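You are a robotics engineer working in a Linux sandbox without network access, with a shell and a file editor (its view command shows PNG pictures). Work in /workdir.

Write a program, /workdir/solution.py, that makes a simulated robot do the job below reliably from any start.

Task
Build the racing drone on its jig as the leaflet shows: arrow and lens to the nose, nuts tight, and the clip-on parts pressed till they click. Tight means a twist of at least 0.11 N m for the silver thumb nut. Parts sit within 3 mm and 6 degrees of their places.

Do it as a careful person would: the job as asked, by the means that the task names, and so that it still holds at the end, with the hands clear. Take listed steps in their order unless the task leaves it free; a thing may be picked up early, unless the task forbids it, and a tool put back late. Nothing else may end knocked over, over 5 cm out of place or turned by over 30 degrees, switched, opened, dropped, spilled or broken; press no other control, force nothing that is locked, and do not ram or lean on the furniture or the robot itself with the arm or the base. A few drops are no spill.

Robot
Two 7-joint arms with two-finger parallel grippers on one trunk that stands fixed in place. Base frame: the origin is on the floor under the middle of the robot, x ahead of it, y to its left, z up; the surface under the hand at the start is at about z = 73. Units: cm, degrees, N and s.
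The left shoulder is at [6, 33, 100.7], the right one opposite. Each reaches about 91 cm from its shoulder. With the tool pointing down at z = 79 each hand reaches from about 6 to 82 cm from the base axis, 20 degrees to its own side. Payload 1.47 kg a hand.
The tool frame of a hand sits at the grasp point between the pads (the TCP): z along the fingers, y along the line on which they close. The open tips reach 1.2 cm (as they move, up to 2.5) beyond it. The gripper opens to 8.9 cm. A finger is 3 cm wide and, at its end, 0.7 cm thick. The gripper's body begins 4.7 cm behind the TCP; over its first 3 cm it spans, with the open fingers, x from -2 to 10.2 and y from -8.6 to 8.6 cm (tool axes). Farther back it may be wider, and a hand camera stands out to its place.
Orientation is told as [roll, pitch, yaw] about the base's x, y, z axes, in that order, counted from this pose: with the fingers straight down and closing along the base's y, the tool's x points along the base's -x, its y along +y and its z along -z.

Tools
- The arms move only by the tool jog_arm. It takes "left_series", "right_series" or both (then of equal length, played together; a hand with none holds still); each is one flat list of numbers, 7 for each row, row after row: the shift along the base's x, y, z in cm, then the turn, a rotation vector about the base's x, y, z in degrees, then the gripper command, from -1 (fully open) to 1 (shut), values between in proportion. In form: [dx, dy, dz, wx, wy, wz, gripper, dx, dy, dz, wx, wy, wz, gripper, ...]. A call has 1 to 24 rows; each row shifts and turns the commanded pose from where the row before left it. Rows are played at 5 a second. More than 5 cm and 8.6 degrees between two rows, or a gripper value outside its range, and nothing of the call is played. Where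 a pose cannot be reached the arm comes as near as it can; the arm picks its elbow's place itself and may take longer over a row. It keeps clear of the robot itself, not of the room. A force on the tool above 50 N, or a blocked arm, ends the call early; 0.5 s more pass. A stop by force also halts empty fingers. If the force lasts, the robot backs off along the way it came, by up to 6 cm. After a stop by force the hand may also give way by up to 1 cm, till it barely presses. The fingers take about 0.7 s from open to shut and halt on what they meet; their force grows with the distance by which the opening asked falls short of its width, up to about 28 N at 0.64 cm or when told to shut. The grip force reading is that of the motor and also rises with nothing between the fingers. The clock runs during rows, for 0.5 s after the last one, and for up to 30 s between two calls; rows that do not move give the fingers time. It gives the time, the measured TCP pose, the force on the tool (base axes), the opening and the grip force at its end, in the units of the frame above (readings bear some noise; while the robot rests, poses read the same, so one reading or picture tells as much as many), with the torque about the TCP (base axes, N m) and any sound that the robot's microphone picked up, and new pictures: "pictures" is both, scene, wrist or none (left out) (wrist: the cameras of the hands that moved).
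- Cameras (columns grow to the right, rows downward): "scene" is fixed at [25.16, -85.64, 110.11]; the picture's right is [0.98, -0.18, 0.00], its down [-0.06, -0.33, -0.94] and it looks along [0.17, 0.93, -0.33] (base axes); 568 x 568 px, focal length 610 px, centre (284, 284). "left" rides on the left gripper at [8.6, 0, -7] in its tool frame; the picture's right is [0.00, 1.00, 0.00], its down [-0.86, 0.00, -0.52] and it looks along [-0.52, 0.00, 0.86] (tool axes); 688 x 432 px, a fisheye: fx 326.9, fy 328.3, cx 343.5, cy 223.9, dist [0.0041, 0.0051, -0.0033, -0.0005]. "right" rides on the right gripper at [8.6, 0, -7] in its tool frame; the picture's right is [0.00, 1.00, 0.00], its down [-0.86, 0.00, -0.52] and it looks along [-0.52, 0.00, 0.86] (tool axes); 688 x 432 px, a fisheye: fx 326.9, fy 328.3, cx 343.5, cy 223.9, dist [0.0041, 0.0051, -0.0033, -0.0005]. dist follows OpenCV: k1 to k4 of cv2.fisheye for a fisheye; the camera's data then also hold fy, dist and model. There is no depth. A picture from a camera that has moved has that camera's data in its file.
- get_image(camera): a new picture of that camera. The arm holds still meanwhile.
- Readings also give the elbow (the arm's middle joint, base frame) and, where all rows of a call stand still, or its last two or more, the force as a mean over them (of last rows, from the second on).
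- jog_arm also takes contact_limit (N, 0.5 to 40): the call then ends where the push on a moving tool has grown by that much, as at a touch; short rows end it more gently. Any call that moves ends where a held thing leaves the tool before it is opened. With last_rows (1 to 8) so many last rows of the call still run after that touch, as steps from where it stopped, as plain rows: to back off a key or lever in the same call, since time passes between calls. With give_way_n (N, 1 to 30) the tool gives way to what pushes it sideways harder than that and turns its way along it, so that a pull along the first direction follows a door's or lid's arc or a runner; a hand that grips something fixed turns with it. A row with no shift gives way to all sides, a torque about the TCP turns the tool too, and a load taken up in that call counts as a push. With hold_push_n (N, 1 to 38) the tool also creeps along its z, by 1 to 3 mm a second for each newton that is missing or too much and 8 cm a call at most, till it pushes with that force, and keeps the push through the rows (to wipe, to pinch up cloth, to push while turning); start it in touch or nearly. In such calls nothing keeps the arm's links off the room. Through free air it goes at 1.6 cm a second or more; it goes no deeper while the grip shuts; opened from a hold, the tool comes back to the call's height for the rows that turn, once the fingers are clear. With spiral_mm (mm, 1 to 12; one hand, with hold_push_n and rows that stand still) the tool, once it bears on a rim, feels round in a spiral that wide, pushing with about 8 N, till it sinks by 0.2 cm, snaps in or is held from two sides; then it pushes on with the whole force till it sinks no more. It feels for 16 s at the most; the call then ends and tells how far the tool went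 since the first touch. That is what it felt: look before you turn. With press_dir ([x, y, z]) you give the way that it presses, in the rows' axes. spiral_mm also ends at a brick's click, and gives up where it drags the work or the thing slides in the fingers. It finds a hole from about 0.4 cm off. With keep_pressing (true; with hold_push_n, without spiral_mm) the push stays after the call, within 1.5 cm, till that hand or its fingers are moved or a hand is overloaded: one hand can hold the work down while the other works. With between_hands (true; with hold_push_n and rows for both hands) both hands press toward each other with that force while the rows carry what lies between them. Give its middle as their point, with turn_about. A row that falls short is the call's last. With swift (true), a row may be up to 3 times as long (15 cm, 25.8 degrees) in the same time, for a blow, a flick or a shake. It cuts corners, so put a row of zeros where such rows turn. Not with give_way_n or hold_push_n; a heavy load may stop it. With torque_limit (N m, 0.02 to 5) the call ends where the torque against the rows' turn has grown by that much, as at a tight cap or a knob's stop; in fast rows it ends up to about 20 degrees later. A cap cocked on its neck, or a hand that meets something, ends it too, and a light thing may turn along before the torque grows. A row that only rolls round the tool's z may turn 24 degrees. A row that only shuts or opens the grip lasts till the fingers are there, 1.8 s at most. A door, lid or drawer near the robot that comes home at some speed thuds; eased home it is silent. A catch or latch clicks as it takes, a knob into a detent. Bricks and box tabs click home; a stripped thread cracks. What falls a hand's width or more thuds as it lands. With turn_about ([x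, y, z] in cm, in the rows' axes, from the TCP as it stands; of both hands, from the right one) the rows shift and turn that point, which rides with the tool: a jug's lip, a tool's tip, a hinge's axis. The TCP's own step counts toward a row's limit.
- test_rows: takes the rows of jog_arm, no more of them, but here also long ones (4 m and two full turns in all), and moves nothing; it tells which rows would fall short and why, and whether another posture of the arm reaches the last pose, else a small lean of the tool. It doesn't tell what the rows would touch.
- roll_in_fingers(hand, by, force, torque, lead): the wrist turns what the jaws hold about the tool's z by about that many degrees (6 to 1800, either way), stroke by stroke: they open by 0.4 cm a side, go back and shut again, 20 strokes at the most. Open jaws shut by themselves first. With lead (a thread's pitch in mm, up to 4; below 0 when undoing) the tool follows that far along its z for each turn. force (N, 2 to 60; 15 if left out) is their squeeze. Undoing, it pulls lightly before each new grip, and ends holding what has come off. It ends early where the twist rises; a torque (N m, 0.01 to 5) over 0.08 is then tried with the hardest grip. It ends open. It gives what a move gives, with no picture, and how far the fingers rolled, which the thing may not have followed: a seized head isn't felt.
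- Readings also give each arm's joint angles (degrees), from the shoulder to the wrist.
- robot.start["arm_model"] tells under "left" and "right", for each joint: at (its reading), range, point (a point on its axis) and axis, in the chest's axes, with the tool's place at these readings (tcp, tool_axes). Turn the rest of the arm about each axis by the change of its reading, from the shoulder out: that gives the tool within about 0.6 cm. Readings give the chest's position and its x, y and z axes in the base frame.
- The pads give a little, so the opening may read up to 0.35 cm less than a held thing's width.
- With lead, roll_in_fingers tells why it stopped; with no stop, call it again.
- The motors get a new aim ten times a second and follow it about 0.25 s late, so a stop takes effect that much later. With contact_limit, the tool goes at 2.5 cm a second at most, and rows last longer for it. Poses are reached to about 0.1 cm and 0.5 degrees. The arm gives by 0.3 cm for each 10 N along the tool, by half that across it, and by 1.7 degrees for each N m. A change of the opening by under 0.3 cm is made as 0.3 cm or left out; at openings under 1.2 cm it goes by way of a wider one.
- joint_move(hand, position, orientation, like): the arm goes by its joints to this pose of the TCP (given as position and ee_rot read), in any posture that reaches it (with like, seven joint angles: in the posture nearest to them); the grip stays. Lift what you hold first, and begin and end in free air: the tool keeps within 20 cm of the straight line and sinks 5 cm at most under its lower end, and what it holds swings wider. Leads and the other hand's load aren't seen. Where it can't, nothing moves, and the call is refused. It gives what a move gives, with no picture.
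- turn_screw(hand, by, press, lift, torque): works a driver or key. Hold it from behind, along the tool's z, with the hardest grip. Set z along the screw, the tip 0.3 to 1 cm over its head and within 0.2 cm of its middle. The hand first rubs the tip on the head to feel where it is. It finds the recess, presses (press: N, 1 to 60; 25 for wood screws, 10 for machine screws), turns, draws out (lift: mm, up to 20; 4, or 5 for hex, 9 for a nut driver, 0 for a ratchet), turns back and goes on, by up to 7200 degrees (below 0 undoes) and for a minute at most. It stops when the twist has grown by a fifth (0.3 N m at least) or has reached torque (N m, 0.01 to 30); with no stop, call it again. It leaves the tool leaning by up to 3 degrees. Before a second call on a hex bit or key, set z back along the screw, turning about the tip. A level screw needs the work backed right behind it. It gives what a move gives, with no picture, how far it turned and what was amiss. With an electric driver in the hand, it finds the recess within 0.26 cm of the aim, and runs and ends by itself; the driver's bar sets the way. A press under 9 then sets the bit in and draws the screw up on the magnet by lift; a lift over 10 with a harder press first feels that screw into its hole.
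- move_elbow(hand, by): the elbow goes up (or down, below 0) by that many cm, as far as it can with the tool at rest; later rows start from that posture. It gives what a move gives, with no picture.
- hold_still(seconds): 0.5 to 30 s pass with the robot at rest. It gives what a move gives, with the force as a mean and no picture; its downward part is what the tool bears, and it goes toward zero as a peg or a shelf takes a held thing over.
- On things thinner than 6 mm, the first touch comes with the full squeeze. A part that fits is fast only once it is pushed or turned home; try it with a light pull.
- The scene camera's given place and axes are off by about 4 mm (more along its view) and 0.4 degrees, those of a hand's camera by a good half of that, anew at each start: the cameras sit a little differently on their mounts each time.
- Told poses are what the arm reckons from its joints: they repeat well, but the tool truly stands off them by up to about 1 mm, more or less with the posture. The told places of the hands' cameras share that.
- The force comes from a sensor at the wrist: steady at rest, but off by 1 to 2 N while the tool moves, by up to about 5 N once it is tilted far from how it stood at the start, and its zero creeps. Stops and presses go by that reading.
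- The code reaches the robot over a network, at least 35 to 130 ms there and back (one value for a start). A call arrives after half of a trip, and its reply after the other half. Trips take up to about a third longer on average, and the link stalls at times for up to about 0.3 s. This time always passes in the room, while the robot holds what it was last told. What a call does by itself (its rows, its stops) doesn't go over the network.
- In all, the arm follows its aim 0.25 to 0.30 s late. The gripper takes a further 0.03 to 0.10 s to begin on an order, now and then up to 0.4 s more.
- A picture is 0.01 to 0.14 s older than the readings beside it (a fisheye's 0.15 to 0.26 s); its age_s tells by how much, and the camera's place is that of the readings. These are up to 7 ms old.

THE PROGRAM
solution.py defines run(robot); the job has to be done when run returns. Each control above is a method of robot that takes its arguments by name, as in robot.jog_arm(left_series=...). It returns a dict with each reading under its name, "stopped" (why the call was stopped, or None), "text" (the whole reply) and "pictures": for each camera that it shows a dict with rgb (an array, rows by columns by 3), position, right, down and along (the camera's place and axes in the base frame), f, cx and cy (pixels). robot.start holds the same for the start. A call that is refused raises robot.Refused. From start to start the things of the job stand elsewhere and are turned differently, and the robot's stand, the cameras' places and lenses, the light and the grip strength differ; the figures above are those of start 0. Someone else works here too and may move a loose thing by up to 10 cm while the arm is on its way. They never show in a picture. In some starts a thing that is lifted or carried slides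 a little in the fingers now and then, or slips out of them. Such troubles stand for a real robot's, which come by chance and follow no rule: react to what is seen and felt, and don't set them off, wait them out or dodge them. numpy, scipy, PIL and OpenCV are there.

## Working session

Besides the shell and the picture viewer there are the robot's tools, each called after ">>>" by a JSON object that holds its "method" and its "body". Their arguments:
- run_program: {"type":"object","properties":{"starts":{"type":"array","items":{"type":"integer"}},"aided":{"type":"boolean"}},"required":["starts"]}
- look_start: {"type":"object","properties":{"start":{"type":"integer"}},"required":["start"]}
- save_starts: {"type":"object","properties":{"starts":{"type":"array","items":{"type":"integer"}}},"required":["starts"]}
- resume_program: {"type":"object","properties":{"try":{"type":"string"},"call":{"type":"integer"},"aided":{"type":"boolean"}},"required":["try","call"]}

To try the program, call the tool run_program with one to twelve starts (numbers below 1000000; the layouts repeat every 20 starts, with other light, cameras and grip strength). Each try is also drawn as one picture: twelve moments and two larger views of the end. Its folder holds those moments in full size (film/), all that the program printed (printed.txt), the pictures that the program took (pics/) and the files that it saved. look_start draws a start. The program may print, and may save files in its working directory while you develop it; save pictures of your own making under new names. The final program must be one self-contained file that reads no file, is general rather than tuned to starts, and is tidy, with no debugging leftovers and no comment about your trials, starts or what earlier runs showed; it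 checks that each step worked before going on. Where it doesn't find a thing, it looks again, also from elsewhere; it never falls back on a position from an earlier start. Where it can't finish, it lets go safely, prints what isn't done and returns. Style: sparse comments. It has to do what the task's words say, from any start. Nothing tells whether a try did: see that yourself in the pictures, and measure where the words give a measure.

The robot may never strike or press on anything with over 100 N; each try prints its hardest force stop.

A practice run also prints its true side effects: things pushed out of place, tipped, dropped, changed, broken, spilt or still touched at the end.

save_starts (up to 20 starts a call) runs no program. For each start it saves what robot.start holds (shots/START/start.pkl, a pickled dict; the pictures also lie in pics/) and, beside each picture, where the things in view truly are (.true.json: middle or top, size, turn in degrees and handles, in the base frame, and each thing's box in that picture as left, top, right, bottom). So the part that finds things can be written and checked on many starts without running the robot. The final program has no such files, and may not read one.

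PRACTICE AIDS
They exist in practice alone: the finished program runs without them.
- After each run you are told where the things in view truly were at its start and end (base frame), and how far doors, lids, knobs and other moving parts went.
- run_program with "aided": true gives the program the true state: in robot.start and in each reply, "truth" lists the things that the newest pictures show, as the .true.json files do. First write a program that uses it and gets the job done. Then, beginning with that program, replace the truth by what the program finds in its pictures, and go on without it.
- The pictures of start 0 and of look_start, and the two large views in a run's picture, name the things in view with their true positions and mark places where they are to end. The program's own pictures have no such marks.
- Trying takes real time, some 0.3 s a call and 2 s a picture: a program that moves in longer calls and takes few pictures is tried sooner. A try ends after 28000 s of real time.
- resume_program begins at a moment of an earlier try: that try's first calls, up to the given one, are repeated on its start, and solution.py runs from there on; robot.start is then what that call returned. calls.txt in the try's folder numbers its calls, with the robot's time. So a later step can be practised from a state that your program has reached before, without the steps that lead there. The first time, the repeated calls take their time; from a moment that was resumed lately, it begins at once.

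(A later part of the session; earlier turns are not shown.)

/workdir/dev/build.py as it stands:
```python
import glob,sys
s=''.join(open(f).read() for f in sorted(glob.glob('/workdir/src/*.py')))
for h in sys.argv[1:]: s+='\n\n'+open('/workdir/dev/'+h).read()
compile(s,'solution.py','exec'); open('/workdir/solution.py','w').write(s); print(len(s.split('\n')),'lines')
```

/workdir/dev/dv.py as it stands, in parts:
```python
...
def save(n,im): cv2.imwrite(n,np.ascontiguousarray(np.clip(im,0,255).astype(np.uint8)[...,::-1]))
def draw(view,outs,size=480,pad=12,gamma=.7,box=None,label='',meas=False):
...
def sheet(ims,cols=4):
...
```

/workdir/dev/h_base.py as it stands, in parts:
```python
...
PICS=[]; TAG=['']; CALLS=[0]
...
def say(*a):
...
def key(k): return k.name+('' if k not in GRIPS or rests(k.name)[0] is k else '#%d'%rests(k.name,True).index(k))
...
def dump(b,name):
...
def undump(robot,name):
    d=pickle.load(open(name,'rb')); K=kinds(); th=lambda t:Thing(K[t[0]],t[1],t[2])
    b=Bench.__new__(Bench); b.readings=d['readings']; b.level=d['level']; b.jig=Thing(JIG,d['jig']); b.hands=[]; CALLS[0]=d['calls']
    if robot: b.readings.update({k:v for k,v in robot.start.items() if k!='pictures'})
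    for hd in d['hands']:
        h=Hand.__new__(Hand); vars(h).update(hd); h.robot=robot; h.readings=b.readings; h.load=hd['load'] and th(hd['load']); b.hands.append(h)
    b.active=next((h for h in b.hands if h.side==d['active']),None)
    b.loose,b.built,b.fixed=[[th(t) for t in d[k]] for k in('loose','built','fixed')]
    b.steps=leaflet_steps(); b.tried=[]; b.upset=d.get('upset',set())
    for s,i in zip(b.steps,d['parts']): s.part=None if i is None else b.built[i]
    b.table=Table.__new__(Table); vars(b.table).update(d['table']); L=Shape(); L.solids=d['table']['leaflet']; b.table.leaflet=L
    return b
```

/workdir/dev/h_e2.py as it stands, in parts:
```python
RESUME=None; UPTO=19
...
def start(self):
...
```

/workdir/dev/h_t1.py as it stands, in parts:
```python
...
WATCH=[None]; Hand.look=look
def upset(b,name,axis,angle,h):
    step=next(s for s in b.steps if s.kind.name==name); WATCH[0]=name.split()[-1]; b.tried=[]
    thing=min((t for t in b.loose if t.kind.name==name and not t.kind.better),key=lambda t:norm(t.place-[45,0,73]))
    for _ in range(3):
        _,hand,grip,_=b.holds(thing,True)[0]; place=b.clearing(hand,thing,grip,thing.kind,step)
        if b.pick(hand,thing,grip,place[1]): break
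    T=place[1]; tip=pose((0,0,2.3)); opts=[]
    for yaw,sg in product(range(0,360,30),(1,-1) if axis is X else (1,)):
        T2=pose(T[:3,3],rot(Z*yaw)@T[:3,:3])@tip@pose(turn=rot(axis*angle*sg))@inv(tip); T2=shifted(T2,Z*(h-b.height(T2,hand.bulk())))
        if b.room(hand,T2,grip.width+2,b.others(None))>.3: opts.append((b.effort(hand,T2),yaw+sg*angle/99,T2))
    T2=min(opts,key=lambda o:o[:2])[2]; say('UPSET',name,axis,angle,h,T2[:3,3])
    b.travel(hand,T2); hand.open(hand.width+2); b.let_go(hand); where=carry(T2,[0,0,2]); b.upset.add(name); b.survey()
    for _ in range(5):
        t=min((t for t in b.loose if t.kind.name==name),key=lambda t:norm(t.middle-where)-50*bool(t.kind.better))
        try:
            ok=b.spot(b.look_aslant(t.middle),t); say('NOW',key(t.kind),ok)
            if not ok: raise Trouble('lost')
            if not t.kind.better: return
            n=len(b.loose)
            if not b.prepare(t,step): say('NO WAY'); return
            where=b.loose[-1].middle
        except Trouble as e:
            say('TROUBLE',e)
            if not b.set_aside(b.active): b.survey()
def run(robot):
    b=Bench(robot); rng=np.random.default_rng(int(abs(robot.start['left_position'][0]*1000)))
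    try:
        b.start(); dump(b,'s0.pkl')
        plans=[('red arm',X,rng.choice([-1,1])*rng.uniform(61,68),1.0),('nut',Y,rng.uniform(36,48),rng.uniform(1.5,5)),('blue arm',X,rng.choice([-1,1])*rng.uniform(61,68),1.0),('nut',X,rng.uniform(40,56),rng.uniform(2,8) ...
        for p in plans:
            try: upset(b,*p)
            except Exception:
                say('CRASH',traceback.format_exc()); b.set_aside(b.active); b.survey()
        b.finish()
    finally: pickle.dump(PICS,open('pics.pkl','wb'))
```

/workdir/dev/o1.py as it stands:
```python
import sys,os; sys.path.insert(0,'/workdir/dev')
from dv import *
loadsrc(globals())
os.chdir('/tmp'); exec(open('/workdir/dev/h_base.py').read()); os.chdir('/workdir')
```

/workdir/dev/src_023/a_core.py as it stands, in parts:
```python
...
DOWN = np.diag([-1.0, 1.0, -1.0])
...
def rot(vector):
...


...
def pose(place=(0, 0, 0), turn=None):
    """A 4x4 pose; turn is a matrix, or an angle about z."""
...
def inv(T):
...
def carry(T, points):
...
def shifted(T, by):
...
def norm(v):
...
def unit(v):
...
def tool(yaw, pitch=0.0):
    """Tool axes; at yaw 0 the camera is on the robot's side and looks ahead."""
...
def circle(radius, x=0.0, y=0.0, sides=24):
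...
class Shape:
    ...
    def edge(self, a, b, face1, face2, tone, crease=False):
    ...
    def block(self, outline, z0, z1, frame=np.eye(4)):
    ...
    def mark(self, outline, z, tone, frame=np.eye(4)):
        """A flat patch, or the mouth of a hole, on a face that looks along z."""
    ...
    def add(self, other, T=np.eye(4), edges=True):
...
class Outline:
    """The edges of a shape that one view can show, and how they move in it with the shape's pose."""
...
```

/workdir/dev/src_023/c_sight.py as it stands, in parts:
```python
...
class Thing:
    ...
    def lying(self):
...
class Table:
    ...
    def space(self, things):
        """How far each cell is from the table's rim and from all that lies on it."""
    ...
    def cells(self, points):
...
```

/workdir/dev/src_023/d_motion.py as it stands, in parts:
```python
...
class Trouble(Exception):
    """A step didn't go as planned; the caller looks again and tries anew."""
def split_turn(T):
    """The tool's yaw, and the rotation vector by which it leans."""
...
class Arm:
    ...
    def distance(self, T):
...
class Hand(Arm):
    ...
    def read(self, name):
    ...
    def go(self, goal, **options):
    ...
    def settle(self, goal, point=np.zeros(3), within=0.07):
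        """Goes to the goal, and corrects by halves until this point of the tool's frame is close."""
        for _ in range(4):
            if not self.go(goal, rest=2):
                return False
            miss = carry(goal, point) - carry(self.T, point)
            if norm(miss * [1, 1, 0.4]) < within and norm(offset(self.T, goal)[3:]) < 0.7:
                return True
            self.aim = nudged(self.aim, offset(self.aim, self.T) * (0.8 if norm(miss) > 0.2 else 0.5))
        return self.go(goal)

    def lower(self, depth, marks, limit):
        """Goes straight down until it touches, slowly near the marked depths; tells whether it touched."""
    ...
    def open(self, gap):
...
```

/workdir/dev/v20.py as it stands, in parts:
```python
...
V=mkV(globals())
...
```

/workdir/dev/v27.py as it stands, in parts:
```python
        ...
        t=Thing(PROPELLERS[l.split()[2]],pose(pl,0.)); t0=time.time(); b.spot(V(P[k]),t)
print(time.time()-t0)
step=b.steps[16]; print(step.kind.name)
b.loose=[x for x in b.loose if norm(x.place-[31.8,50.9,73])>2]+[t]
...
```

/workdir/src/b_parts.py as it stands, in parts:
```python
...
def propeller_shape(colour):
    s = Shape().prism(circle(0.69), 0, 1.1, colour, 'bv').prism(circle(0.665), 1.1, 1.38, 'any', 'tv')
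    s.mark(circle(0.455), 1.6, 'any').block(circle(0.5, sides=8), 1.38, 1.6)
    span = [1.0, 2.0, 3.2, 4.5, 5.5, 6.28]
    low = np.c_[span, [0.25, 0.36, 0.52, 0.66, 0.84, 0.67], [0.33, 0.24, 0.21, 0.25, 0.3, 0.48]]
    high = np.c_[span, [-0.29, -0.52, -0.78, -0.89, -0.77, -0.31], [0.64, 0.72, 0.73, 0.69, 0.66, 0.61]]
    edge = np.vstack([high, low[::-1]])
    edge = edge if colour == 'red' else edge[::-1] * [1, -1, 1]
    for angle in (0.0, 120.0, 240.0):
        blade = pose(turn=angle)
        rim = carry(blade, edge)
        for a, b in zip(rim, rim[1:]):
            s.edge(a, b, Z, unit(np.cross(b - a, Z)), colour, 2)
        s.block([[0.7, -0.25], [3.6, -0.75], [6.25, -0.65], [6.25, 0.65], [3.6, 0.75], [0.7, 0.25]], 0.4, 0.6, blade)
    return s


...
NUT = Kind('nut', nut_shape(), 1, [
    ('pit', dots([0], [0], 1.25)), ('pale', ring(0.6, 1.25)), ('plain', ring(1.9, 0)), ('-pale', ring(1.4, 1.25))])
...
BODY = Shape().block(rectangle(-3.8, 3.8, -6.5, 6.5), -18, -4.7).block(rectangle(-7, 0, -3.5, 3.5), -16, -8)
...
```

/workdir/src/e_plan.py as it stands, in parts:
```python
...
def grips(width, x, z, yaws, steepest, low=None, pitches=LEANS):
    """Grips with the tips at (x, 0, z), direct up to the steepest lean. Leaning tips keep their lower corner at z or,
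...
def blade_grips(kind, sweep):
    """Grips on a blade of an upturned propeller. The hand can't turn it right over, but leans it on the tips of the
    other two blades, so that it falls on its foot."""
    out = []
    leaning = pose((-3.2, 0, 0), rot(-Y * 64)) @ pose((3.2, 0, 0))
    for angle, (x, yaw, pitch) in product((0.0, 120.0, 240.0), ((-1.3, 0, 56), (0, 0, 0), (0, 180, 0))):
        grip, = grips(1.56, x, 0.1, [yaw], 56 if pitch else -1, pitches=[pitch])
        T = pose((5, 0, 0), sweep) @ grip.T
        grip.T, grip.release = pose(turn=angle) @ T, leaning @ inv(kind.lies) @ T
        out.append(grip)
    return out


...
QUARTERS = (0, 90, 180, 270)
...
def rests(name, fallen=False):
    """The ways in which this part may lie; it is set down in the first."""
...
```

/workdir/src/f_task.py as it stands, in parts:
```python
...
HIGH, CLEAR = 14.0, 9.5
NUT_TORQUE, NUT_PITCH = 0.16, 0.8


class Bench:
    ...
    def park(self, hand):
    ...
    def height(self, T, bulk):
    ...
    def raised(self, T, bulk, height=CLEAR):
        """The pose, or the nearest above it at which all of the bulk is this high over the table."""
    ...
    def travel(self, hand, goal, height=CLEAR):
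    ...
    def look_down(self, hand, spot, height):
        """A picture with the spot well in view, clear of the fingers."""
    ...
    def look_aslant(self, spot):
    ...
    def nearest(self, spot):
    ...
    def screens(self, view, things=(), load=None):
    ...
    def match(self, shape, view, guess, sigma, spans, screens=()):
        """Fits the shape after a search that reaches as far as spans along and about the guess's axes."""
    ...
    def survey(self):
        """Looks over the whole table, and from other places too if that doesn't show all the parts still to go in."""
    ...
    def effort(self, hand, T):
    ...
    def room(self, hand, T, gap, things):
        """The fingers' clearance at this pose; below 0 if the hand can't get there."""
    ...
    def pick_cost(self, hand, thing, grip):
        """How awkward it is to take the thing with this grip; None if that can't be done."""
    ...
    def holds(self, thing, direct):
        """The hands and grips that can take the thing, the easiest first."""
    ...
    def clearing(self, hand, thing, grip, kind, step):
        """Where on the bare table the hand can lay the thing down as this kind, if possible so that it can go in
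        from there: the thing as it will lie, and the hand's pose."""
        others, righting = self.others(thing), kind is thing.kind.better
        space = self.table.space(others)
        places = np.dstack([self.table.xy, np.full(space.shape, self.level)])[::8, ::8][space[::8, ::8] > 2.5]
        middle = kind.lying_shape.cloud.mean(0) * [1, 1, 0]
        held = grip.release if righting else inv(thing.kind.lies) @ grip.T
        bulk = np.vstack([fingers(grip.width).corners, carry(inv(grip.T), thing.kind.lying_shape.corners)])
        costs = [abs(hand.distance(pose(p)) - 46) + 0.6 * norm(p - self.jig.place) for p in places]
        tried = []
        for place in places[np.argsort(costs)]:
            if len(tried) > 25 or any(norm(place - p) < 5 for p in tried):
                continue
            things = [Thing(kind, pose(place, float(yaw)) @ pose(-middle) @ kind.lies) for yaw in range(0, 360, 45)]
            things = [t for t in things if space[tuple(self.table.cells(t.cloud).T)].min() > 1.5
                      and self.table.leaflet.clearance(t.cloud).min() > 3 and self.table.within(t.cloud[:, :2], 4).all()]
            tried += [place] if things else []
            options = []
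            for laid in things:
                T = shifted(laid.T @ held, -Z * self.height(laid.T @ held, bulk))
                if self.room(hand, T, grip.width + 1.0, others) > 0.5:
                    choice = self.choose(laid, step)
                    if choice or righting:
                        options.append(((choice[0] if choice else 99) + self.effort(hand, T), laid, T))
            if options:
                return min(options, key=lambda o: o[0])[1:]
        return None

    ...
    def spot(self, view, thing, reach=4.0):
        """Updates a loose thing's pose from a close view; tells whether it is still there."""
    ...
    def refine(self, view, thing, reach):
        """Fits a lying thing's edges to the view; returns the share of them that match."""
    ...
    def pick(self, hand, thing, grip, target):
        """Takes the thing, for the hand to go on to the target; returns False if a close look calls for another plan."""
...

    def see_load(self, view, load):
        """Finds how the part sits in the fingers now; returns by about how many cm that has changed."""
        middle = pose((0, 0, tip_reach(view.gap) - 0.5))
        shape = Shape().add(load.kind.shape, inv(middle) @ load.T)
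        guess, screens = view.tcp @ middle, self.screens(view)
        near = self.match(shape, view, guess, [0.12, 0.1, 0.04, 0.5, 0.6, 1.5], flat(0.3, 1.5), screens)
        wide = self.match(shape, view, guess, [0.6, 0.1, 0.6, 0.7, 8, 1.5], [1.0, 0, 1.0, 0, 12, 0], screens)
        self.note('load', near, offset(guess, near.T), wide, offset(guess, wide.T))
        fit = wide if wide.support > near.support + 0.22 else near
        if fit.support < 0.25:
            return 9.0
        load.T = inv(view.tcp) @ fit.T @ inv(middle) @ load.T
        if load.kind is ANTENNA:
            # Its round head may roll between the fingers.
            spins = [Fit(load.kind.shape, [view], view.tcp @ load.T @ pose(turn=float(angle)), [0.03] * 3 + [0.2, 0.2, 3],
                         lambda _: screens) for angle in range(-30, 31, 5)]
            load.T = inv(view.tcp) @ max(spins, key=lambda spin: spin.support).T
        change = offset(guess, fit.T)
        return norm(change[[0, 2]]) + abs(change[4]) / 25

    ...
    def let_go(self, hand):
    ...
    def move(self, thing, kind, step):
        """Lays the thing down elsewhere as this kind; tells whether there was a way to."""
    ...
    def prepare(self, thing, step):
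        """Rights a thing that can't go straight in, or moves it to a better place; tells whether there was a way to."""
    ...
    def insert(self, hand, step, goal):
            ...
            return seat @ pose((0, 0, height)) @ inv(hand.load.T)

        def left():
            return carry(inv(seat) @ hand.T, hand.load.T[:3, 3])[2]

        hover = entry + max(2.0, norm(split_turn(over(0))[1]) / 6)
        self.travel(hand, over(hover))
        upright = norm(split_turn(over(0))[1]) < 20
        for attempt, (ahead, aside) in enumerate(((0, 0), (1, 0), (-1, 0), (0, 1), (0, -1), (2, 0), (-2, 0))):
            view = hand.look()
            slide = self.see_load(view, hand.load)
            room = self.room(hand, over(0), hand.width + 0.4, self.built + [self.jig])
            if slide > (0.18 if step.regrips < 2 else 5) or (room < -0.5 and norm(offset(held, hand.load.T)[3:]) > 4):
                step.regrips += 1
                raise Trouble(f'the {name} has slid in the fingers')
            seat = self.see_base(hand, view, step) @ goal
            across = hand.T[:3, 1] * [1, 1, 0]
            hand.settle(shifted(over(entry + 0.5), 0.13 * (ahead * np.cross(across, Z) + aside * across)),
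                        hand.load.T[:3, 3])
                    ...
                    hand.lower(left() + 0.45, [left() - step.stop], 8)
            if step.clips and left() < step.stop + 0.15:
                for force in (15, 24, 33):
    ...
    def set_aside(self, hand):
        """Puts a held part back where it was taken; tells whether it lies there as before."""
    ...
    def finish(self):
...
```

```bash
cd /workdir && cat > dev/v28.py <<'EOF'
exec(open('/workdir/dev/v20.py').read().split("if __name__")[0])
import time
run='023_start56'; P=pickle.load(open('runs/%s/pics.pkl'%run,'rb')); b=undump(None,'runs/%s/s16.pkl'%run)
L=open('runs/%s/log.txt'%run).read().split('\n'); b.upset|={'red propeller','blue propeller'}
Bench.note=lambda *a:None; K=rests('red propeller',True)[1]; ims=[]; ts=[]
for i,l in enumerate(L):
    if l.startswith('# spot red') and i>790:
        k=int(L[i-1].split()[-1]); t=Thing(K,pose([31.6,48.3,72.97],7.5)@K.lies); v=V(P[k]); print(b.refine(v,t,.8),t.place); ts.append(t)
        ims.append(draw(v,[Outline(v,K.shape,t.T,b.screens(v),300)],size=400,pad=10,label=str(k)))
save('view/a.png',sheet([ims[0],ims[3],ims[4]],3))
step=b.steps[16]; t=ts[0]
b.loose=[x for x in b.loose if norm(x.place-[31.8,50.9,73])>2]+[t]
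print([('%.1f'%c,h.side,g.pitch,g.direct) for c,h,g,_ in b.holds(t,False)])
for c,h,g,_ in b.holds(t,True):
    t0=time.time(); r=b.clearing(h,t,g,t.kind.better,step); print(h.side,r and (r[0].place,r[1][:3,3],split_turn(r[1]),b.height(r[1],BODY.corners)),time.time()-t0)
EOF
python dev/v28.py
```

```text
0.7277956474063562 [31.57 48.33 72.97]
0.7900678236313731 [31.6  48.28 72.97]
0.7522965497622446 [31.68 48.3  72.97]
0.7121632835884899 [31.7  48.34 72.97]
0.6321988336752429 [31.67 48.38 72.97]
[('0.0', 'left', 0, False), ('0.7', 'left', 0, False), ('0.8', 'left', 0, False), ('1.3', 'left', 0, False), ('2.1', 'left', 0, False), ('3.1', 'left', 0, False), ('12.0', 'left', 56, True)]
left (array([30.  , -8.  , 72.97]), array([31.74, -7.89, 80.78]), (179.31409310578212, array([-8.52, 59.94,  0.  ])), np.float64(1.0062033399739363)) 0.29612255096435547
```

View /workdir/view/a.png

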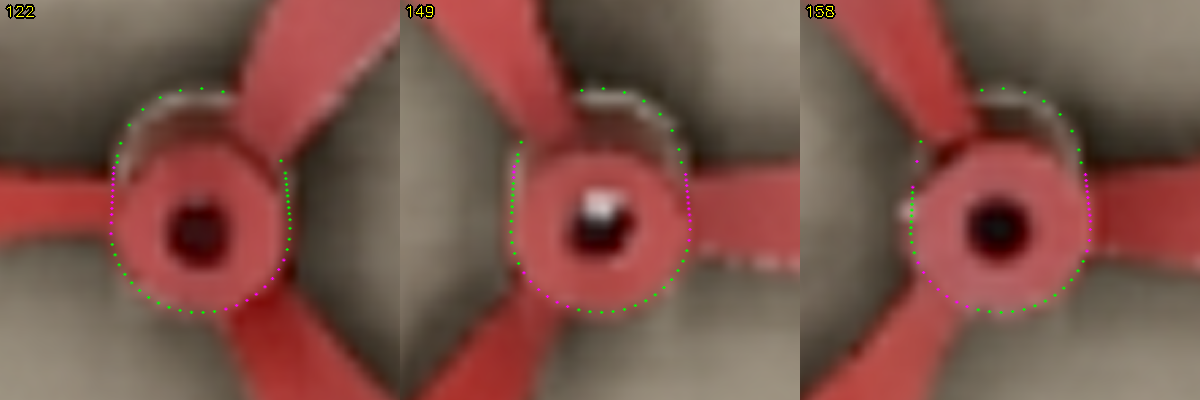

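```bash
cd /workdir && python - <<'EOF'
def sub(f,a,b,n=1):
    s=open(f).read(); assert s.count(a)>=1,(f,a); open(f,'w').write(s.replace(a,b) if n==0 else s.replace(a,b,n))
sub('src/b_parts.py','''        for a, b in zip(rim, rim[1:]):
            s.edge(a, b, Z, unit(np.cross(b - a, Z)), colour, 2)
''','''        for (a, b), face in product(zip(rim, rim[1:]), (Z, -Z)):
            s.edge(a, b, face, unit(np.cross(b - a, Z)), colour, 2)
''')
sub('src/b_parts.py','''    s.mark(circle(0.455), 1.6, 'any').block(circle(0.5, sides=8), 1.38, 1.6)
''','''    s.mark(circle(0.455), 1.6, 'any').block(circle(0.5, sides=8), 1.38, 1.6)
    s.mark(circle(0.25, sides=16), 0, 'dark', pose(turn=DOWN))
''')
sub('dev/v27.py','print(time.time()-t0)\nstep','sys.exit()\nstep')
EOF
python dev/v27.py; python dev/v28.py
```

```text
spot blue propeller [ 33.84 -30.17  72.97] 52.4 ['blue propeller:0.77/1.01', 'blue propeller#1:0.37/1.00']
spot red propeller [31.89 50.95 72.97] 66.6 ['red propeller:0.76/1.01', 'red propeller#1:0.36/1.00']
spot red propeller#1 [31.57 48.31 72.97] 5.9 ['red propeller:0.48/1.02', 'red propeller#1:0.92/1.00']
spot red propeller#1 [31.57 48.27 72.98] 7.0 ['red propeller:0.47/1.02', 'red propeller#1:0.93/1.00']
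spot red propeller#1 [31.68 48.32 72.98] 7.0 ['red propeller:0.47/1.02', 'red propeller#1:0.90/1.00']
spot red propeller#1 [31.71 48.32 72.98] 6.8 ['red propeller:0.51/1.02', 'red propeller#1:0.89/1.00']
spot red propeller#1 [31.66 48.4  72.98] 6.7 ['red propeller:0.45/1.02', 'red propeller#1:0.89/1.00']
0.9175943545591674 [31.57 48.31 72.97]
0.9286309422885929 [31.57 48.27 72.97]
0.8992780599448171 [31.68 48.32 72.98]
0.8910114213133836 [31.71 48.32 72.97]
0.8945424029420166 [31.66 48.4  72.97]
[('0.0', 'left', 0, False), ('0.7', 'left', 0, False), ('0.8', 'left', 0, False), ('1.4', 'left', 0, False), ('2.0', 'left', 0, False), ('3.2', 'left', 0, False), ('12.1', 'left', 56, True), ('13.2', 'left', 56, True)]
left (array([30.  , -8.  , 72.97]), array([31.74, -7.89, 80.78]), (179.31409310578212, array([-8.52, 59.94,  0.  ])), np.float64(1.0062033399739363)) 0.2841653823852539
left (array([30.  , -8.  , 72.97]), array([31.74, -7.89, 80.78]), (179.31409310578212, array([-8.52, 59.94,  0.  ])), np.float64(1.0062033399739363)) 0.18321776390075684
```

```bash
cd /workdir && python - <<'EOF'
def sub(f,a,b,n=1):
    s=open(f).read(); assert s.count(a)>=1,(f,a); open(f,'w').write(s.replace(a,b) if n==0 else s.replace(a,b,n))
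f='src/f_task.py'
sub('src/e_plan.py','rot(-Y * 64)','rot(-Y * 66)')
sub(f,'''                if self.room(hand, T, grip.width + 1.0, others) > 0.5:
''','''                body = carry(T, BODY.cloud)
                beneath = self.table.cells(body[body[:, 2] < self.level + 3])
                if space[tuple(beneath.T)].all() and self.room(hand, T, grip.width + 1.0, others) > 0.5:
''')
sub(f,'''    def see_load(self, view, load):
        """Finds how the part sits in the fingers now; returns by about how many cm that has changed."""
''','''    def see_load(self, view, load, margin=0.22):
        """Finds how the part sits in the fingers now; returns by about how many cm that has changed.
        A large change has to match the picture better than a small one by the margin."""
''')
sub(f,"near.support + 0.22 else","near.support + margin else")
sub(f,"slide = self.see_load(view, hand.load)\n","slide = self.see_load(view, hand.load, 0.1 if attempt and step.kind is not NUT else 0.22)\n")
sub(f,"enumerate(((0, 0), (1, 0), (-1, 0), (0, 1), (0, -1), (2, 0), (-2, 0))):","enumerate(SEARCH):")
sub(f,"NUT_TORQUE, NUT_PITCH = 0.16, 0.8\n","NUT_TORQUE, NUT_PITCH = 0.16, 0.8\nSEARCH = [(0, 0), (1, 0), (-1, 0), (0.5, 0.9), (-0.5, -0.9), (-0.5, 0.9), (0.5, -0.9), (2, 0), (-2, 0)]\n")
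sub(f,"if step.clips and left() < step.stop + 0.15:","if step.clips and left() < max(step.stop + 0.15, (step.stop + entry) / 2):")
EOF
python dev/v28.py | tail -2; sed -i "s#^RESUME=.*; UPTO=19#RESUME='/workdir/runs/023_start56/s16.pkl'; UPTO=19#" dev/h_e2.py; head -1 dev/h_e2.py; python dev/build.py h_base.py h_e2.py; grep -n "STATE s16" runs/023_start56/log.txt; sed -n 472,478p runs/023_start56/calls.txt
```

```text
left (array([30.  , -8.  , 72.97]), array([31.47, -7.89, 80.97]), (179.15143467892688, array([-8.41, 57.95,  0.  ])), np.float64(1.5362460969212606)) 0.27028989791870117
left (array([30.  , -8.  , 72.97]), array([31.47, -7.89, 80.97]), (179.15143467892688, array([-8.41, 57.95,  0.  ])), np.float64(1.5362460969212606)) 0.17645740509033203
RESUME='/workdir/runs/023_start56/s16.pkl'; UPTO=19
1957 lines
750:# STATE s16.pkl call 461
472 1435.9 s jog_arm
473 1437.2 s jog_arm
474 1438.5 s jog_arm
475 1441.4 s jog_arm
476 1444.5 s jog_arm
477 1447.6 s jog_arm
478 1450.7 s jog_arm
```

>>> {"method": "resume_program", "body": {"try": "023_start56", "call": 474}}

```text
start 56: the program ran to its end; ended at 1439 s after 0 calls; force stops 0; side effects: quad prop1 is still touched; picture: runs/025_start56/film.png
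truly, at the start (base frame, cm): red motor arm middle [33.8, 35.1, 74.5], turned -95.0 degrees; blue motor arm middle [29.6, -13.4, 74.5], turned 55.0 degrees; red motor arm middle [37.9, 22.4, 74.5], turned -161.0 degrees; blue motor arm middle [37.6, -3.5, 74.5], turned -178.0 degrees; gold clamp plate middle [49.4, 26.9, 74.3], turned -102.0 degrees; green speed board middle [46.3, 38.4, 73.4], turned -57.0 degrees; purple flight board middle [55.2, 39.4, 73.4], turned -17.0 degrees; drone top deck middle [42.1, -12.4, 74.7], turned 50.0 degrees; orange camera pod middle [22.5, 9.5, 74.3], turned -40.0 degrees; green antenna mount middle [58.8, 17.1, 73.9], turned 42.0 degrees; silver thumb nut middle [28.9, 9.4, 73.6], turned 105.0 degrees; silver thumb nut middle [29.8, 5.4, 73.6], turned 61.0 degrees; silver thumb nut middle [58.4, 8.1, 73.6], turned 2.0 degrees; silver thumb nut middle [48.1, -20.6, 73.6], turned 115.0 degrees; yellow clip-in battery middle [54.4, -14.7, 74.6], turned -7.0 degrees; red quick-release propeller middle [32.8, 50.4, 73.8], turned 47.0 degrees
truly, at the end (base frame, cm): red motor arm middle [38.6, 13.0, 76.2], turned 135.0 degrees; blue motor arm middle [38.5, 3.1, 76.2], turned -135.0 degrees; red motor arm middle [48.5, 3.0, 76.2], turned -46.0 degrees; blue motor arm middle [48.3, 13.1, 76.2], turned 47.0 degrees; gold clamp plate middle [43.5, 8.0, 75.4], turned -90.0 degrees; green speed board middle [43.5, 8.0, 76.0], turned -90.0 degrees; purple flight board middle [43.5, 8.0, 76.8], turned -90.0 degrees; drone top deck middle [43.5, 8.0, 77.3], turned 90.0 degrees; orange camera pod middle [37.2, 8.0, 76.1], turned -90.0 degrees; green antenna mount middle [49.3, 8.0, 77.7], turned -90.0 degrees; silver thumb nut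 middle [46.2, 5.3, 79.3], turned 40.0 degrees; silver thumb nut middle [40.8, 5.3, 79.3], turned 36.0 degrees; silver thumb nut middle [46.2, 10.7, 79.3], turned -33.0 degrees; silver thumb nut middle [40.8, 10.7, 79.3], turned 77.0 degrees; yellow clip-in battery middle [43.5, 8.0, 80.3], turned -90.0 degrees; red quick-release propeller middle [32.8, 50.4, 73.8], turned 47.0 degrees
try: _run(robot)
         ~~~~^^^^^^^
  File "solution.py", line 1869, in run
    bench = Bench(robot)
  File "solution.py", line 1952, in <lambda>
    if RESUME: Bench=lambda robot:undump(robot,RESUME)
                                  ~~~~~~^^^^^^^^^^^^^^
  File "solution.py", line 1928, in undump
    b=Bench.__new__(Bench); b.readings=d['readings']; b.level=d['level']; b.jig=Thing(JIG,d['jig']); b.hands=[]; CALLS[0]=d['calls']
TypeError: function.__new__(X): X is not a type object (function)
```

```bash
cd /workdir && cat > dev/cm.py <<'EOF'
import sys,re
run,k=sys.argv[1],sys.argv[2]
L=open('runs/%s/log.txt'%run).read().split('\n')
if k.startswith('s'): k=[l for l in L if l.startswith('# STATE %s.pkl'%k)][0].split()[-1]
mine=[(int(l.split()[0]),'get_image' if l.split()[1]=='pic' else l.split()[2]) for l in L if re.match(r'\d+ (left|right|pic)',l)]
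C=[l.split() for l in open('runs/%s/calls.txt'%run) if re.match(r'\d',l)]
print({c[-1] for c in C},len(C),len(mine))
T=[c for c in C if c[3]!='test_rows' and 'refused' not in ' '.join(c)]
print(len(T),sum(a[1]!=b[3] for a,b in zip(mine,T[len(T)-len(mine):])))
i=[m[0] for m in mine].index(int(k)); print(k,'->',T[len(T)-len(mine)+i],mine[i])
EOF
python dev/cm.py 023_start56 s16; sed -i 's/b=Bench.__new__(Bench)/b=object.__new__(BENCH)/' dev/h_base.py; echo 'BENCH=Bench' >> dev/h_base.py; python dev/build.py h_base.py h_e2.py
```

```text
{'test_rows', 'get_image', 'jog_arm', 'joint_move', 'roll_in_fingers'} 636 609
609 0
461 -> ['482', '1455.2', 's', 'get_image'] (461, 'get_image')
1958 lines
```

>>> {"method": "resume_program", "body": {"try": "023_start56", "call": 482}}

```text
start 56: the program ran to its end; ended at 1606 s after 75 calls; force stops 0; side effects: none; picture: runs/026_start56/film.png
truly, at the start (base frame, cm): red motor arm middle [33.8, 35.1, 74.5], turned -95.0 degrees; blue motor arm middle [29.6, -13.4, 74.5], turned 55.0 degrees; red motor arm middle [37.9, 22.4, 74.5], turned -161.0 degrees; blue motor arm middle [37.6, -3.5, 74.5], turned -178.0 degrees; gold clamp plate middle [49.4, 26.9, 74.3], turned -102.0 degrees; green speed board middle [46.3, 38.4, 73.4], turned -57.0 degrees; purple flight board middle [55.2, 39.4, 73.4], turned -17.0 degrees; drone top deck middle [42.1, -12.4, 74.7], turned 50.0 degrees; orange camera pod middle [22.5, 9.5, 74.3], turned -40.0 degrees; green antenna mount middle [58.8, 17.1, 73.9], turned 42.0 degrees; silver thumb nut middle [28.9, 9.4, 73.6], turned 105.0 degrees; silver thumb nut middle [29.8, 5.4, 73.6], turned 61.0 degrees; silver thumb nut middle [58.4, 8.1, 73.6], turned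 2.0 degrees; silver thumb nut middle [48.1, -20.6, 73.6], turned 115.0 degrees; yellow clip-in battery middle [54.4, -14.7, 74.6], turned -7.0 degrees; red quick-release propeller middle [32.8, 50.4, 73.8], turned 47.0 degrees
truly, at the end (base frame, cm): red motor arm middle [38.7, 13.1, 76.2], turned 134.0 degrees; blue motor arm middle [38.5, 3.2, 76.2], turned -136.0 degrees; red motor arm middle [48.5, 3.0, 76.2], turned -46.0 degrees; blue motor arm middle [48.4, 13.1, 76.2], turned 46.0 degrees; gold clamp plate middle [43.5, 8.0, 75.4], turned -91.0 degrees; drone top deck middle [43.6, 8.0, 77.3], turned 90.0 degrees; orange camera pod middle [37.2, 8.0, 76.1], turned -90.0 degrees; green antenna mount middle [49.3, 8.0, 77.7], turned -91.0 degrees; silver thumb nut middle [46.2, 5.3, 79.3], turned 40.0 degrees; silver thumb nut middle [40.8, 5.3, 79.3], turned 35.0 degrees; silver thumb nut middle [46.2, 10.7, 79.3], turned -33.0 degrees; silver thumb nut middle [40.8, 10.7, 79.3], turned 76.0 degrees; yellow clip-in battery middle [43.6, 8.0, 80.3], turned -91.0 degrees; red quick-release propeller middle [51.0, -1.1, 77.9], turned -35.0 degrees; blue quick-release propeller middle [36.2, 0.8, 77.9], turned 84.0 degrees; red quick-release propeller middle [35.0, 17.0, 77.9], turned -157.0 degrees
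The drone is built.
```

```bash
cd /workdir && python dev/cm.py 023_start56 474; python - <<'EOF'
s=open('dev/h_base.py').read()
s=s.replace("    b.loose,b.built,b.fixed=","    if robot:\n        for h in b.hands: h.aim=h.T; h.order=h.gap\n        b.active=max(b.hands,key=lambda h:norm(h.T[:3,3]-b.park(h)[:3,3]))\n    b.loose,b.built,b.fixed=")
open('dev/h_base.py','w').write(s)
EOF
python dev/build.py h_base.py h_e2.py
```

```text
{'roll_in_fingers', 'jog_arm', 'joint_move', 'get_image', 'test_rows'} 636 609
609 0
474 -> ['496', '1477.6', 's', 'jog_arm'] (474, 'jog_arm')
1961 lines
```

>>> {"method": "resume_program", "body": {"try": "023_start56", "call": 496}}

```text
start 56: the program ran to its end; ended at 2142 s after 508 calls; force stops 1, the hardest at 50 N; side effects: none; picture: runs/027_start56/film.png
truly, at the start (base frame, cm): red motor arm middle [33.8, 35.1, 74.5], turned -95.0 degrees; blue motor arm middle [29.6, -13.4, 74.5], turned 55.0 degrees; red motor arm middle [37.9, 22.4, 74.5], turned -161.0 degrees; blue motor arm middle [37.6, -3.5, 74.5], turned -178.0 degrees; gold clamp plate middle [49.4, 26.9, 74.3], turned -102.0 degrees; green speed board middle [46.3, 38.4, 73.4], turned -57.0 degrees; purple flight board middle [55.2, 39.4, 73.4], turned -17.0 degrees; drone top deck middle [42.1, -12.4, 74.7], turned 50.0 degrees; orange camera pod middle [22.5, 9.5, 74.3], turned -40.0 degrees; green antenna mount middle [58.8, 17.1, 73.9], turned 42.0 degrees; silver thumb nut middle [28.9, 9.4, 73.6], turned 105.0 degrees; silver thumb nut middle [29.8, 5.4, 73.6], turned 61.0 degrees; silver thumb nut middle [58.4, 8.1, 73.6], turned 2.0 degrees; silver thumb nut middle [48.1, -20.6, 73.6], turned 115.0 degrees; yellow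 clip-in battery middle [54.4, -14.7, 74.6], turned -7.0 degrees; red quick-release propeller middle [32.8, 50.4, 73.8], turned 47.0 degrees
truly, at the end (base frame, cm): red motor arm middle [38.6, 13.0, 76.2], turned 134.0 degrees; blue motor arm middle [38.4, 3.1, 76.2], turned -136.0 degrees; red motor arm middle [48.4, 3.0, 76.2], turned -46.0 degrees; blue motor arm middle [48.4, 13.1, 76.2], turned 46.0 degrees; gold clamp plate middle [43.5, 8.0, 75.4], turned -91.0 degrees; green speed board middle [43.5, 8.0, 76.0], turned -90.0 degrees; purple flight board middle [43.5, 8.0, 76.8], turned -90.0 degrees; drone top deck middle [43.5, 8.0, 77.3], turned 90.0 degrees; orange camera pod middle [37.2, 8.0, 76.1], turned -90.0 degrees; green antenna mount middle [49.3, 8.0, 77.7], turned -91.0 degrees; silver thumb nut middle [46.2, 5.3, 79.3], turned 40.0 degrees; silver thumb nut middle [40.8, 5.3, 79.3], turned 36.0 degrees; silver thumb nut middle [46.2, 10.7, 79.3], turned -33.0 degrees; silver thumb nut middle [40.8, 10.7, 79.3], turned 77.0 degrees; yellow clip-in battery middle [43.5, 8.0, 80.3], turned -90.0 degrees; red quick-release propeller middle [51.1, -1.1, 77.9], turned -28.0 degrees
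the red propeller is no longer where it was
the red propeller won't go on
the red propeller won't go on
the red propeller won't go on
the red propeller won't go on
the red propeller won't go on
the red propeller could not be put in
Not done: red propeller, blue propeller, red propeller
```

```bash
cd /workdir && grep -v "refine\| pic \|joint_move" runs/027_start56/log.txt | cut -c1-200 | sed -n '1,200p' | awk '/^# (fetch|TROUBLE|spot|grip|load|step|survey|touch|check)/{print; if($2=="grip")n=9} /^[0-9]/{if(n-->0)print}' | head -60
```

```text
# step red propeller left 0
# spot red propeller score 0.98 sup 0.00 [31.81 50.94 72.97] 66.6
# TROUBLE the red propeller is no longer where it was
# survey 2 of 3 18
# step red propeller left 0
# spot red propeller score 1.01 sup 0.77 [53.96 52.12 72.97] 48.6 red propeller:0.77/1.01 1:0.36/1.00
# grip gap 1.32 [-0.   -0.01 -0.02 -0.01 -0.22  0.06]
# load sup 0.77/151 [-0.    0.   -0.01 -0.16 -0.12  0.07] sup 0.78/150 [ 0.    0.   -0.02 -0.22 -0.19  0.03]
513 left jog_arm {'left_series': 23} -> [51.39  0.06 83.12] [-0.2  0.5 45. ] F[-0.3  0.2 -1.3] M[-0.03 -0.03  0.  ] gap 1.32 
# load sup 0.73/150 [-0.01 -0.01  0.01 -0.02  0.27  0.05] sup 0.73/151 [-0.01 -0.   -0.01 -0.1   0.68  0.04]
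515 left jog_arm {'left_series': 3} -> [51.43  0.05 81.99] [-0.1 -0.2 44.9] F[-1.8  0.9  5.4] M[-0.03  0.04 -0.01] gap 1.32 
516 left jog_arm {'left_series': 3} -> [51.45  0.04 81.98] [ 0.  -0.2 44.9] F[-4.2  3.  11. ] M[ 0.02  0.12 -0.02] gap 1.32 
517 left jog_arm {'left_series': 3} -> [51.47  0.03 81.98] [-0.2 -0.3 44.9] F[-5.2  3.3 15.5] M[ 0.05  0.17 -0.02] gap 1.32 
518 left jog_arm {'left_series': 3} -> [51.52  0.04 81.98] [-0.1 -0.1 44.8] F[-5.8  3.3 19.7] M[0.05 0.14 0.  ] gap 1.32 
519 left jog_arm {'left_series': 2} -> [51.54  0.04 81.91] [-0.2 -0.1 45.2] F[-6.  4. 24.] M[0.11 0.17 0.  ] gap 1.32 
520 left jog_arm {'left_series': 12, 'contact_limit': 5} -> [51.55  0.05 81.91] [-0.2 -0.1 45.2] F[-0.1  0.4 -0.6] M[-0.02  0.    0.  ] gap 1.32 stopped in row 2 (left hand): TOUCH
521 left jog_arm {'left_series': 2} -> [51.58  0.01 81.91] [-0.2 -0.2 45.2] F[-1.8  1.7  4.2] M[0.02 0.05 0.  ] gap 1.32 
522 left jog_arm {'left_series': 3} -> [51.56  0.01 83.02] [-0.2 -0.1 45.2] F[-0.2  0.1 -1.4] M[-0.01  0.   -0.01] gap 1.32 
# load sup 0.71/148 [-0.05 -0.01 -0.03 -0.03  0.16  0.87] sup 0.73/149 [ 0.01 -0.01 -0.11 -0.18  0.79  0.77]
# load sup 0.77/148 [ 0.    0.   -0.02  0.    0.24  0.02] sup 0.75/148 [ 0.05 -0.   -0.08 -0.07  0.73 -0.02]
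# load sup 0.77/147 [ 0.01 -0.   -0.02 -0.06  0.14 -0.09] sup 0.76/149 [ 0.03 -0.01 -0.06 -0.14  0.75 -0.11]
# load sup 0.76/147 [ 0.   -0.01 -0.01 -0.    0.24  0.07] sup 0.77/150 [ 0.03 -0.01 -0.05 -0.12  0.83  0.01]
# load sup 0.81/148 [ 0.    0.   -0.01 -0.05  0.17  0.06] sup 0.80/148 [ 0.02  0.   -0.04 -0.19  0.71  0.01]
# load sup 0.77/148 [-0.   -0.01 -0.01 -0.02  0.22 -0.  ] sup 0.78/147 [ 0.02 -0.01 -0.04 -0.13  0.74 -0.04]
# load sup 0.76/147 [-0.01  0.   -0.   -0.01  0.31  0.08] sup 0.77/148 [ 0.01  0.   -0.04 -0.18  0.93  0.02]
# load sup 0.75/148 [ 0.01 -0.   -0.01 -0.06  0.27  0.04] sup 0.74/147 [ 0.04 -0.   -0.06 -0.23  0.87 -0.05]
# TROUBLE the red propeller won't go on
# step red propeller left 0
# spot red propeller score 1.01 sup 0.79 [54.15 51.93 72.98] 46.4 red propeller:0.79/1.01 1:0.39/0.99
# grip gap 1.32 [ 0.02 -0.02  0.02 -0.14 -0.04  0.04]
# load sup 0.77/181 [-0.01  0.    0.   -0.02  0.01 -0.1 ] sup 0.77/181 [-0.01  0.    0.01 -0.04  0.08 -0.12]
608 left jog_arm {'left_series': 23} -> [51.42  0.09 83.11] [  0.    0.1 134.6] F[ 0.   0.  -1.5] M[ 0.    0.03 -0.01] gap 1.27 
# load sup 0.66/180 [-0.05  0.   -0.01 -0.05 -0.05  1.09] sup 0.69/180 [-0.   -0.   -0.05  0.1  -0.34  1.19]
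610 left jog_arm {'left_series': 3} -> [51.4  -0.04 81.91] [ -0.1   0.2 135.6] F[-1.4  1.6  5.5] M[ 0.06  0.09 -0.01] gap 1.27 
611 left jog_arm {'left_series': 3} -> [51.42 -0.05 81.91] [ -0.1   0.2 135.6] F[-2.7  2.4  9.3] M[ 0.09  0.15 -0.01] gap 1.27 
612 left jog_arm {'left_series': 3} -> [51.45 -0.12 81.89] [ -0.3  -0.1 135.6] F[-4.4  3.6 14.4] M[ 0.11  0.21 -0.02] gap 1.27 
613 left jog_arm {'left_series': 3} -> [51.44 -0.12 81.89] [ -0.4   0.4 135.6] F[-2.6  2.6 16.1] M[ 0.08  0.18 -0.01] gap 1.27 
614 left jog_arm {'left_series': 2} -> [51.45 -0.13 81.88] [ -0.4   0.5 135.6] F[-3.2  2.6 20.4] M[ 0.1   0.19 -0.01] gap 1.27 
615 left jog_arm {'left_series': 12, 'contact_limit': 5} -> [51.43 -0.13 81.89] [ -0.5   0.5 135.6] F[-0.1  0.3 -0.2] M[0.02 0.04 0.  ] gap 1.27 stopped in row 2 (left hand): TOUCH
616 left jog_arm {'left_series': 2} -> [51.47 -0.16 81.89] [ -0.5   0.6 135.6] F[-1.8  1.5  4.5] M[ 0.07  0.1  -0.01] gap 1.27 
617 left jog_arm {'left_series': 3} -> [51.48 -0.15 82.98] [ -0.5   0.5 135.6] F[ 0.1  0.  -1.4] M[ 0.    0.04 -0.01] gap 1.27 
# load sup 0.67/180 [-0.   -0.   -0.02 -0.38 -0.27  0.6 ] sup 0.70/179 [ 0.08 -0.   -0.09 -0.1  -1.69  0.62]
# load sup 0.70/180 [ 0.04 -0.   -0.03 -0.05 -0.13  0.28] sup 0.71/179 [ 0.06 -0.01 -0.06  0.08 -1.09  0.02]
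# load sup 0.70/180 [-0.    0.   -0.01 -0.04 -0.1  -0.04] sup 0.70/179 [ 0.02  0.   -0.03  0.08 -0.61 -0.1 ]
# load sup 0.72/180 [ 0.02 -0.   -0.02  0.02 -0.07  0.11] sup 0.76/179 [ 0.03 -0.   -0.04  0.18 -0.79  0.04]
```

```bash
cd /workdir && python - <<'EOF'
def sub(f,a,b,n=1):
    s=open(f).read(); assert s.count(a)>=1,(f,a); open(f,'w').write(s.replace(a,b) if n==0 else s.replace(a,b,n))
sub('src/d_motion.py','''            if not self.go(goal, rest=2):
                return False
''','''            if not self.go(goal, rest=2, contact_limit=8):
                return False
''')
s=open('dev/h_t1.py').read()
head=s[:s.index('def upset(')]
open('dev/h_t0.py','w').write(head+'''
def recover(b,name,where,n=5):
    step=next(s for s in b.steps if s.kind.name==name); b.upset.add(name); b.tried=[]
    for _ in range(n):
        ts=[t for t in b.loose if t.kind.name==name and (t.kind.better or norm((t.middle-where)[:2])<9)]
        if not ts: say('NOT FOUND'); b.survey(); continue
        t=min(ts,key=lambda t:norm(t.middle-where)-50*bool(t.kind.better))
        try:
            ok=b.spot(b.look_aslant(t.middle),t); say('NOW',key(t.kind),ok)
            if not ok: raise Trouble('lost')
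            if not t.kind.better: return
            if not b.prepare(t,step): say('NO WAY'); return
            where=b.loose[-1].middle
        except Trouble as e:
            say('TROUBLE',e)
            if not b.set_aside(b.active): b.survey()
def tumble(b,thing,gs,end,h):
    name=thing.kind.name; step=next(s for s in b.steps if s.kind.name==name); WATCH[0]=name.split()[-1]; b.tried=[]
    for _ in range(4):
        opts=[(b.effort(hd,thing.lying@g.T),hd,g) for hd in b.hands for g in gs if b.pick_cost(hd,thing,g) is not None]
        if not opts:
            say('NO GRIP, moving'); b.move(thing,rests(name)[0],step); thing=b.loose[-1]; continue
        _,hand,grip=min(opts,key=lambda o:o[0])
        others=b.others(thing); space=b.table.space(others)
        places=np.dstack([b.table.xy,np.full(space.shape,b.level)])[::6,::6][space[::6,::6]>7]
        bulk=np.vstack([hand.bulk(grip.width),carry(inv(grip.T),thing.kind.lying_shape.corners)]); best=[]
        for p in sorted(places,key=lambda p:abs(hand.distance(pose(p))-44)+.3*norm(p-b.jig.place))[:25]:
            for yaw in range(0,360,45):
                T=pose(p,tool(yaw,end))@pose((0,0,-2)); T=shifted(T,Z*(h-b.height(T,bulk))); T=b.raised(T,BODY.corners,1.2); body=carry(T,BODY.cloud)
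                if space[tuple(b.table.cells(body[body[:,2]<b.level+4]).T)].all() and b.room(hand,T,grip.width+2,others)>.3: best.append((b.effort(hand,T),T))
            if best: break
        T=min(best,key=lambda o:o[0])[1]
        if b.pick(hand,thing,grip,T): break
    else: return None
    say('UPSET',name,grip.pitch,end,T[:3,3],'drop %.1f'%b.height(T,carry(hand.load.T,thing.kind.shape.corners)))
    b.travel(hand,shifted(T,Z*3)); hand.lower(3,[],6); hand.open(hand.width+1); b.let_go(hand)
    return carry(T,[0,0,2])*[1,1,0]+Z*b.level
def first(b,name): return min((t for t in b.loose if t.kind.name==name and not t.kind.better),key=lambda t:norm(t.place-[45,0,73]))
def show(b,where):
    for d in (9*Y,-9*Y,-9*X):
        if b.look_down(b.nearest(where),where+d,22): say('SHOW',len(PICS)-1,*where.round(1))
''')
open('dev/h_t3.py','w').write('''
def run(robot):
    b=Bench(robot)
    def prop(name):
        t=first(b,name); gs=[]
        for a in (0.,120.,240.):
            g,=grips(1.56,-0.7,0.05,[0],56,pitches=[56]); g.T=pose(turn=a)@pose((5,0,0),8.5 if 'red' in name else -8.5)@g.T; gs.append(g)
        w=tumble(b,t,gs,-58,0.1); b.upset.add(name); b.survey(); recover(b,name,w)
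    def board(name):
        show(b,tumble(b,first(b,name),grips(4.09,1.0,0.06,QUARTERS,0,pitches=[-32])+grips(4.09,-1.0,0.06,QUARTERS,0,pitches=[-32]),76,0.1)); b.survey()
    def battery(name):
        show(b,tumble(b,first(b,name),grips(7.38,0,0.4,(90,270),0,pitches=[-32]),50,0.2)); b.survey()
    try:
        b.start(); dump(b,'s0.pkl')
        for f,name in ((prop,'red propeller'),(prop,'blue propeller'),(board,'speed board'),(board,'flight board'),(battery,'battery')):
            try: f(name)
            except Exception:
                say('CRASH',traceback.format_exc()); b.set_aside(b.active); b.survey()
        b.finish()
    finally: pickle.dump(PICS,open('pics.pkl','wb'))
''')
EOF
sed -i "s#^RESUME=.*; UPTO=19#RESUME=None; UPTO=19#" dev/h_e2.py; python dev/build.py h_base.py h_t0.py h_t3.py; cat dev/u.py
```

```text
2022 lines
import sys,re,glob
for d in sorted(glob.glob('runs/%s_start%s'%(sys.argv[1],sys.argv[2] if len(sys.argv)>2 else '*'))):
    print('==',d); last={}; out=[]; pic=0; call=0
    for l in open(d+'/log.txt'):
        m=re.match(r'(\d+) pic (\d+)',l)
        if m: pic=int(m[2]); call=int(m[1])
        m=re.match(r'  truth (.*) \[(.*)\] yaw (\S+) tilt (\S+)',l)
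        if m:
            k=(m[1],tuple(round(float(x)) for x in m[2].split(',')[:2]),round(float(m[4])/10))
            if k not in last: last[k]=1; out.append(' t:%s[%s]%s'%(m[1].split()[-1],m[2].replace(' ',''),m[4]))
        elif l.startswith('# UPSET'): out.append('\np%d '%pic+' '.join(l.split()[2:4]))
        elif l.startswith('# NOW'): out.append(' NOW '+l[6:].strip().replace(' True',''))
        elif l.startswith('# fetch'): w=l.split('[')[0].split(); out.append(' f(%s %s %s p%d)'%(w[-3][0],w[-2],l.split()[-1][0],pic))
        elif l.startswith(('# TROUBLE','# CRASH','# NO WAY')): out.append(' !'+l[2:].strip().replace('TROUBLE ','')[:34]+'@c%d'%call)
    print(''.join(out))
```

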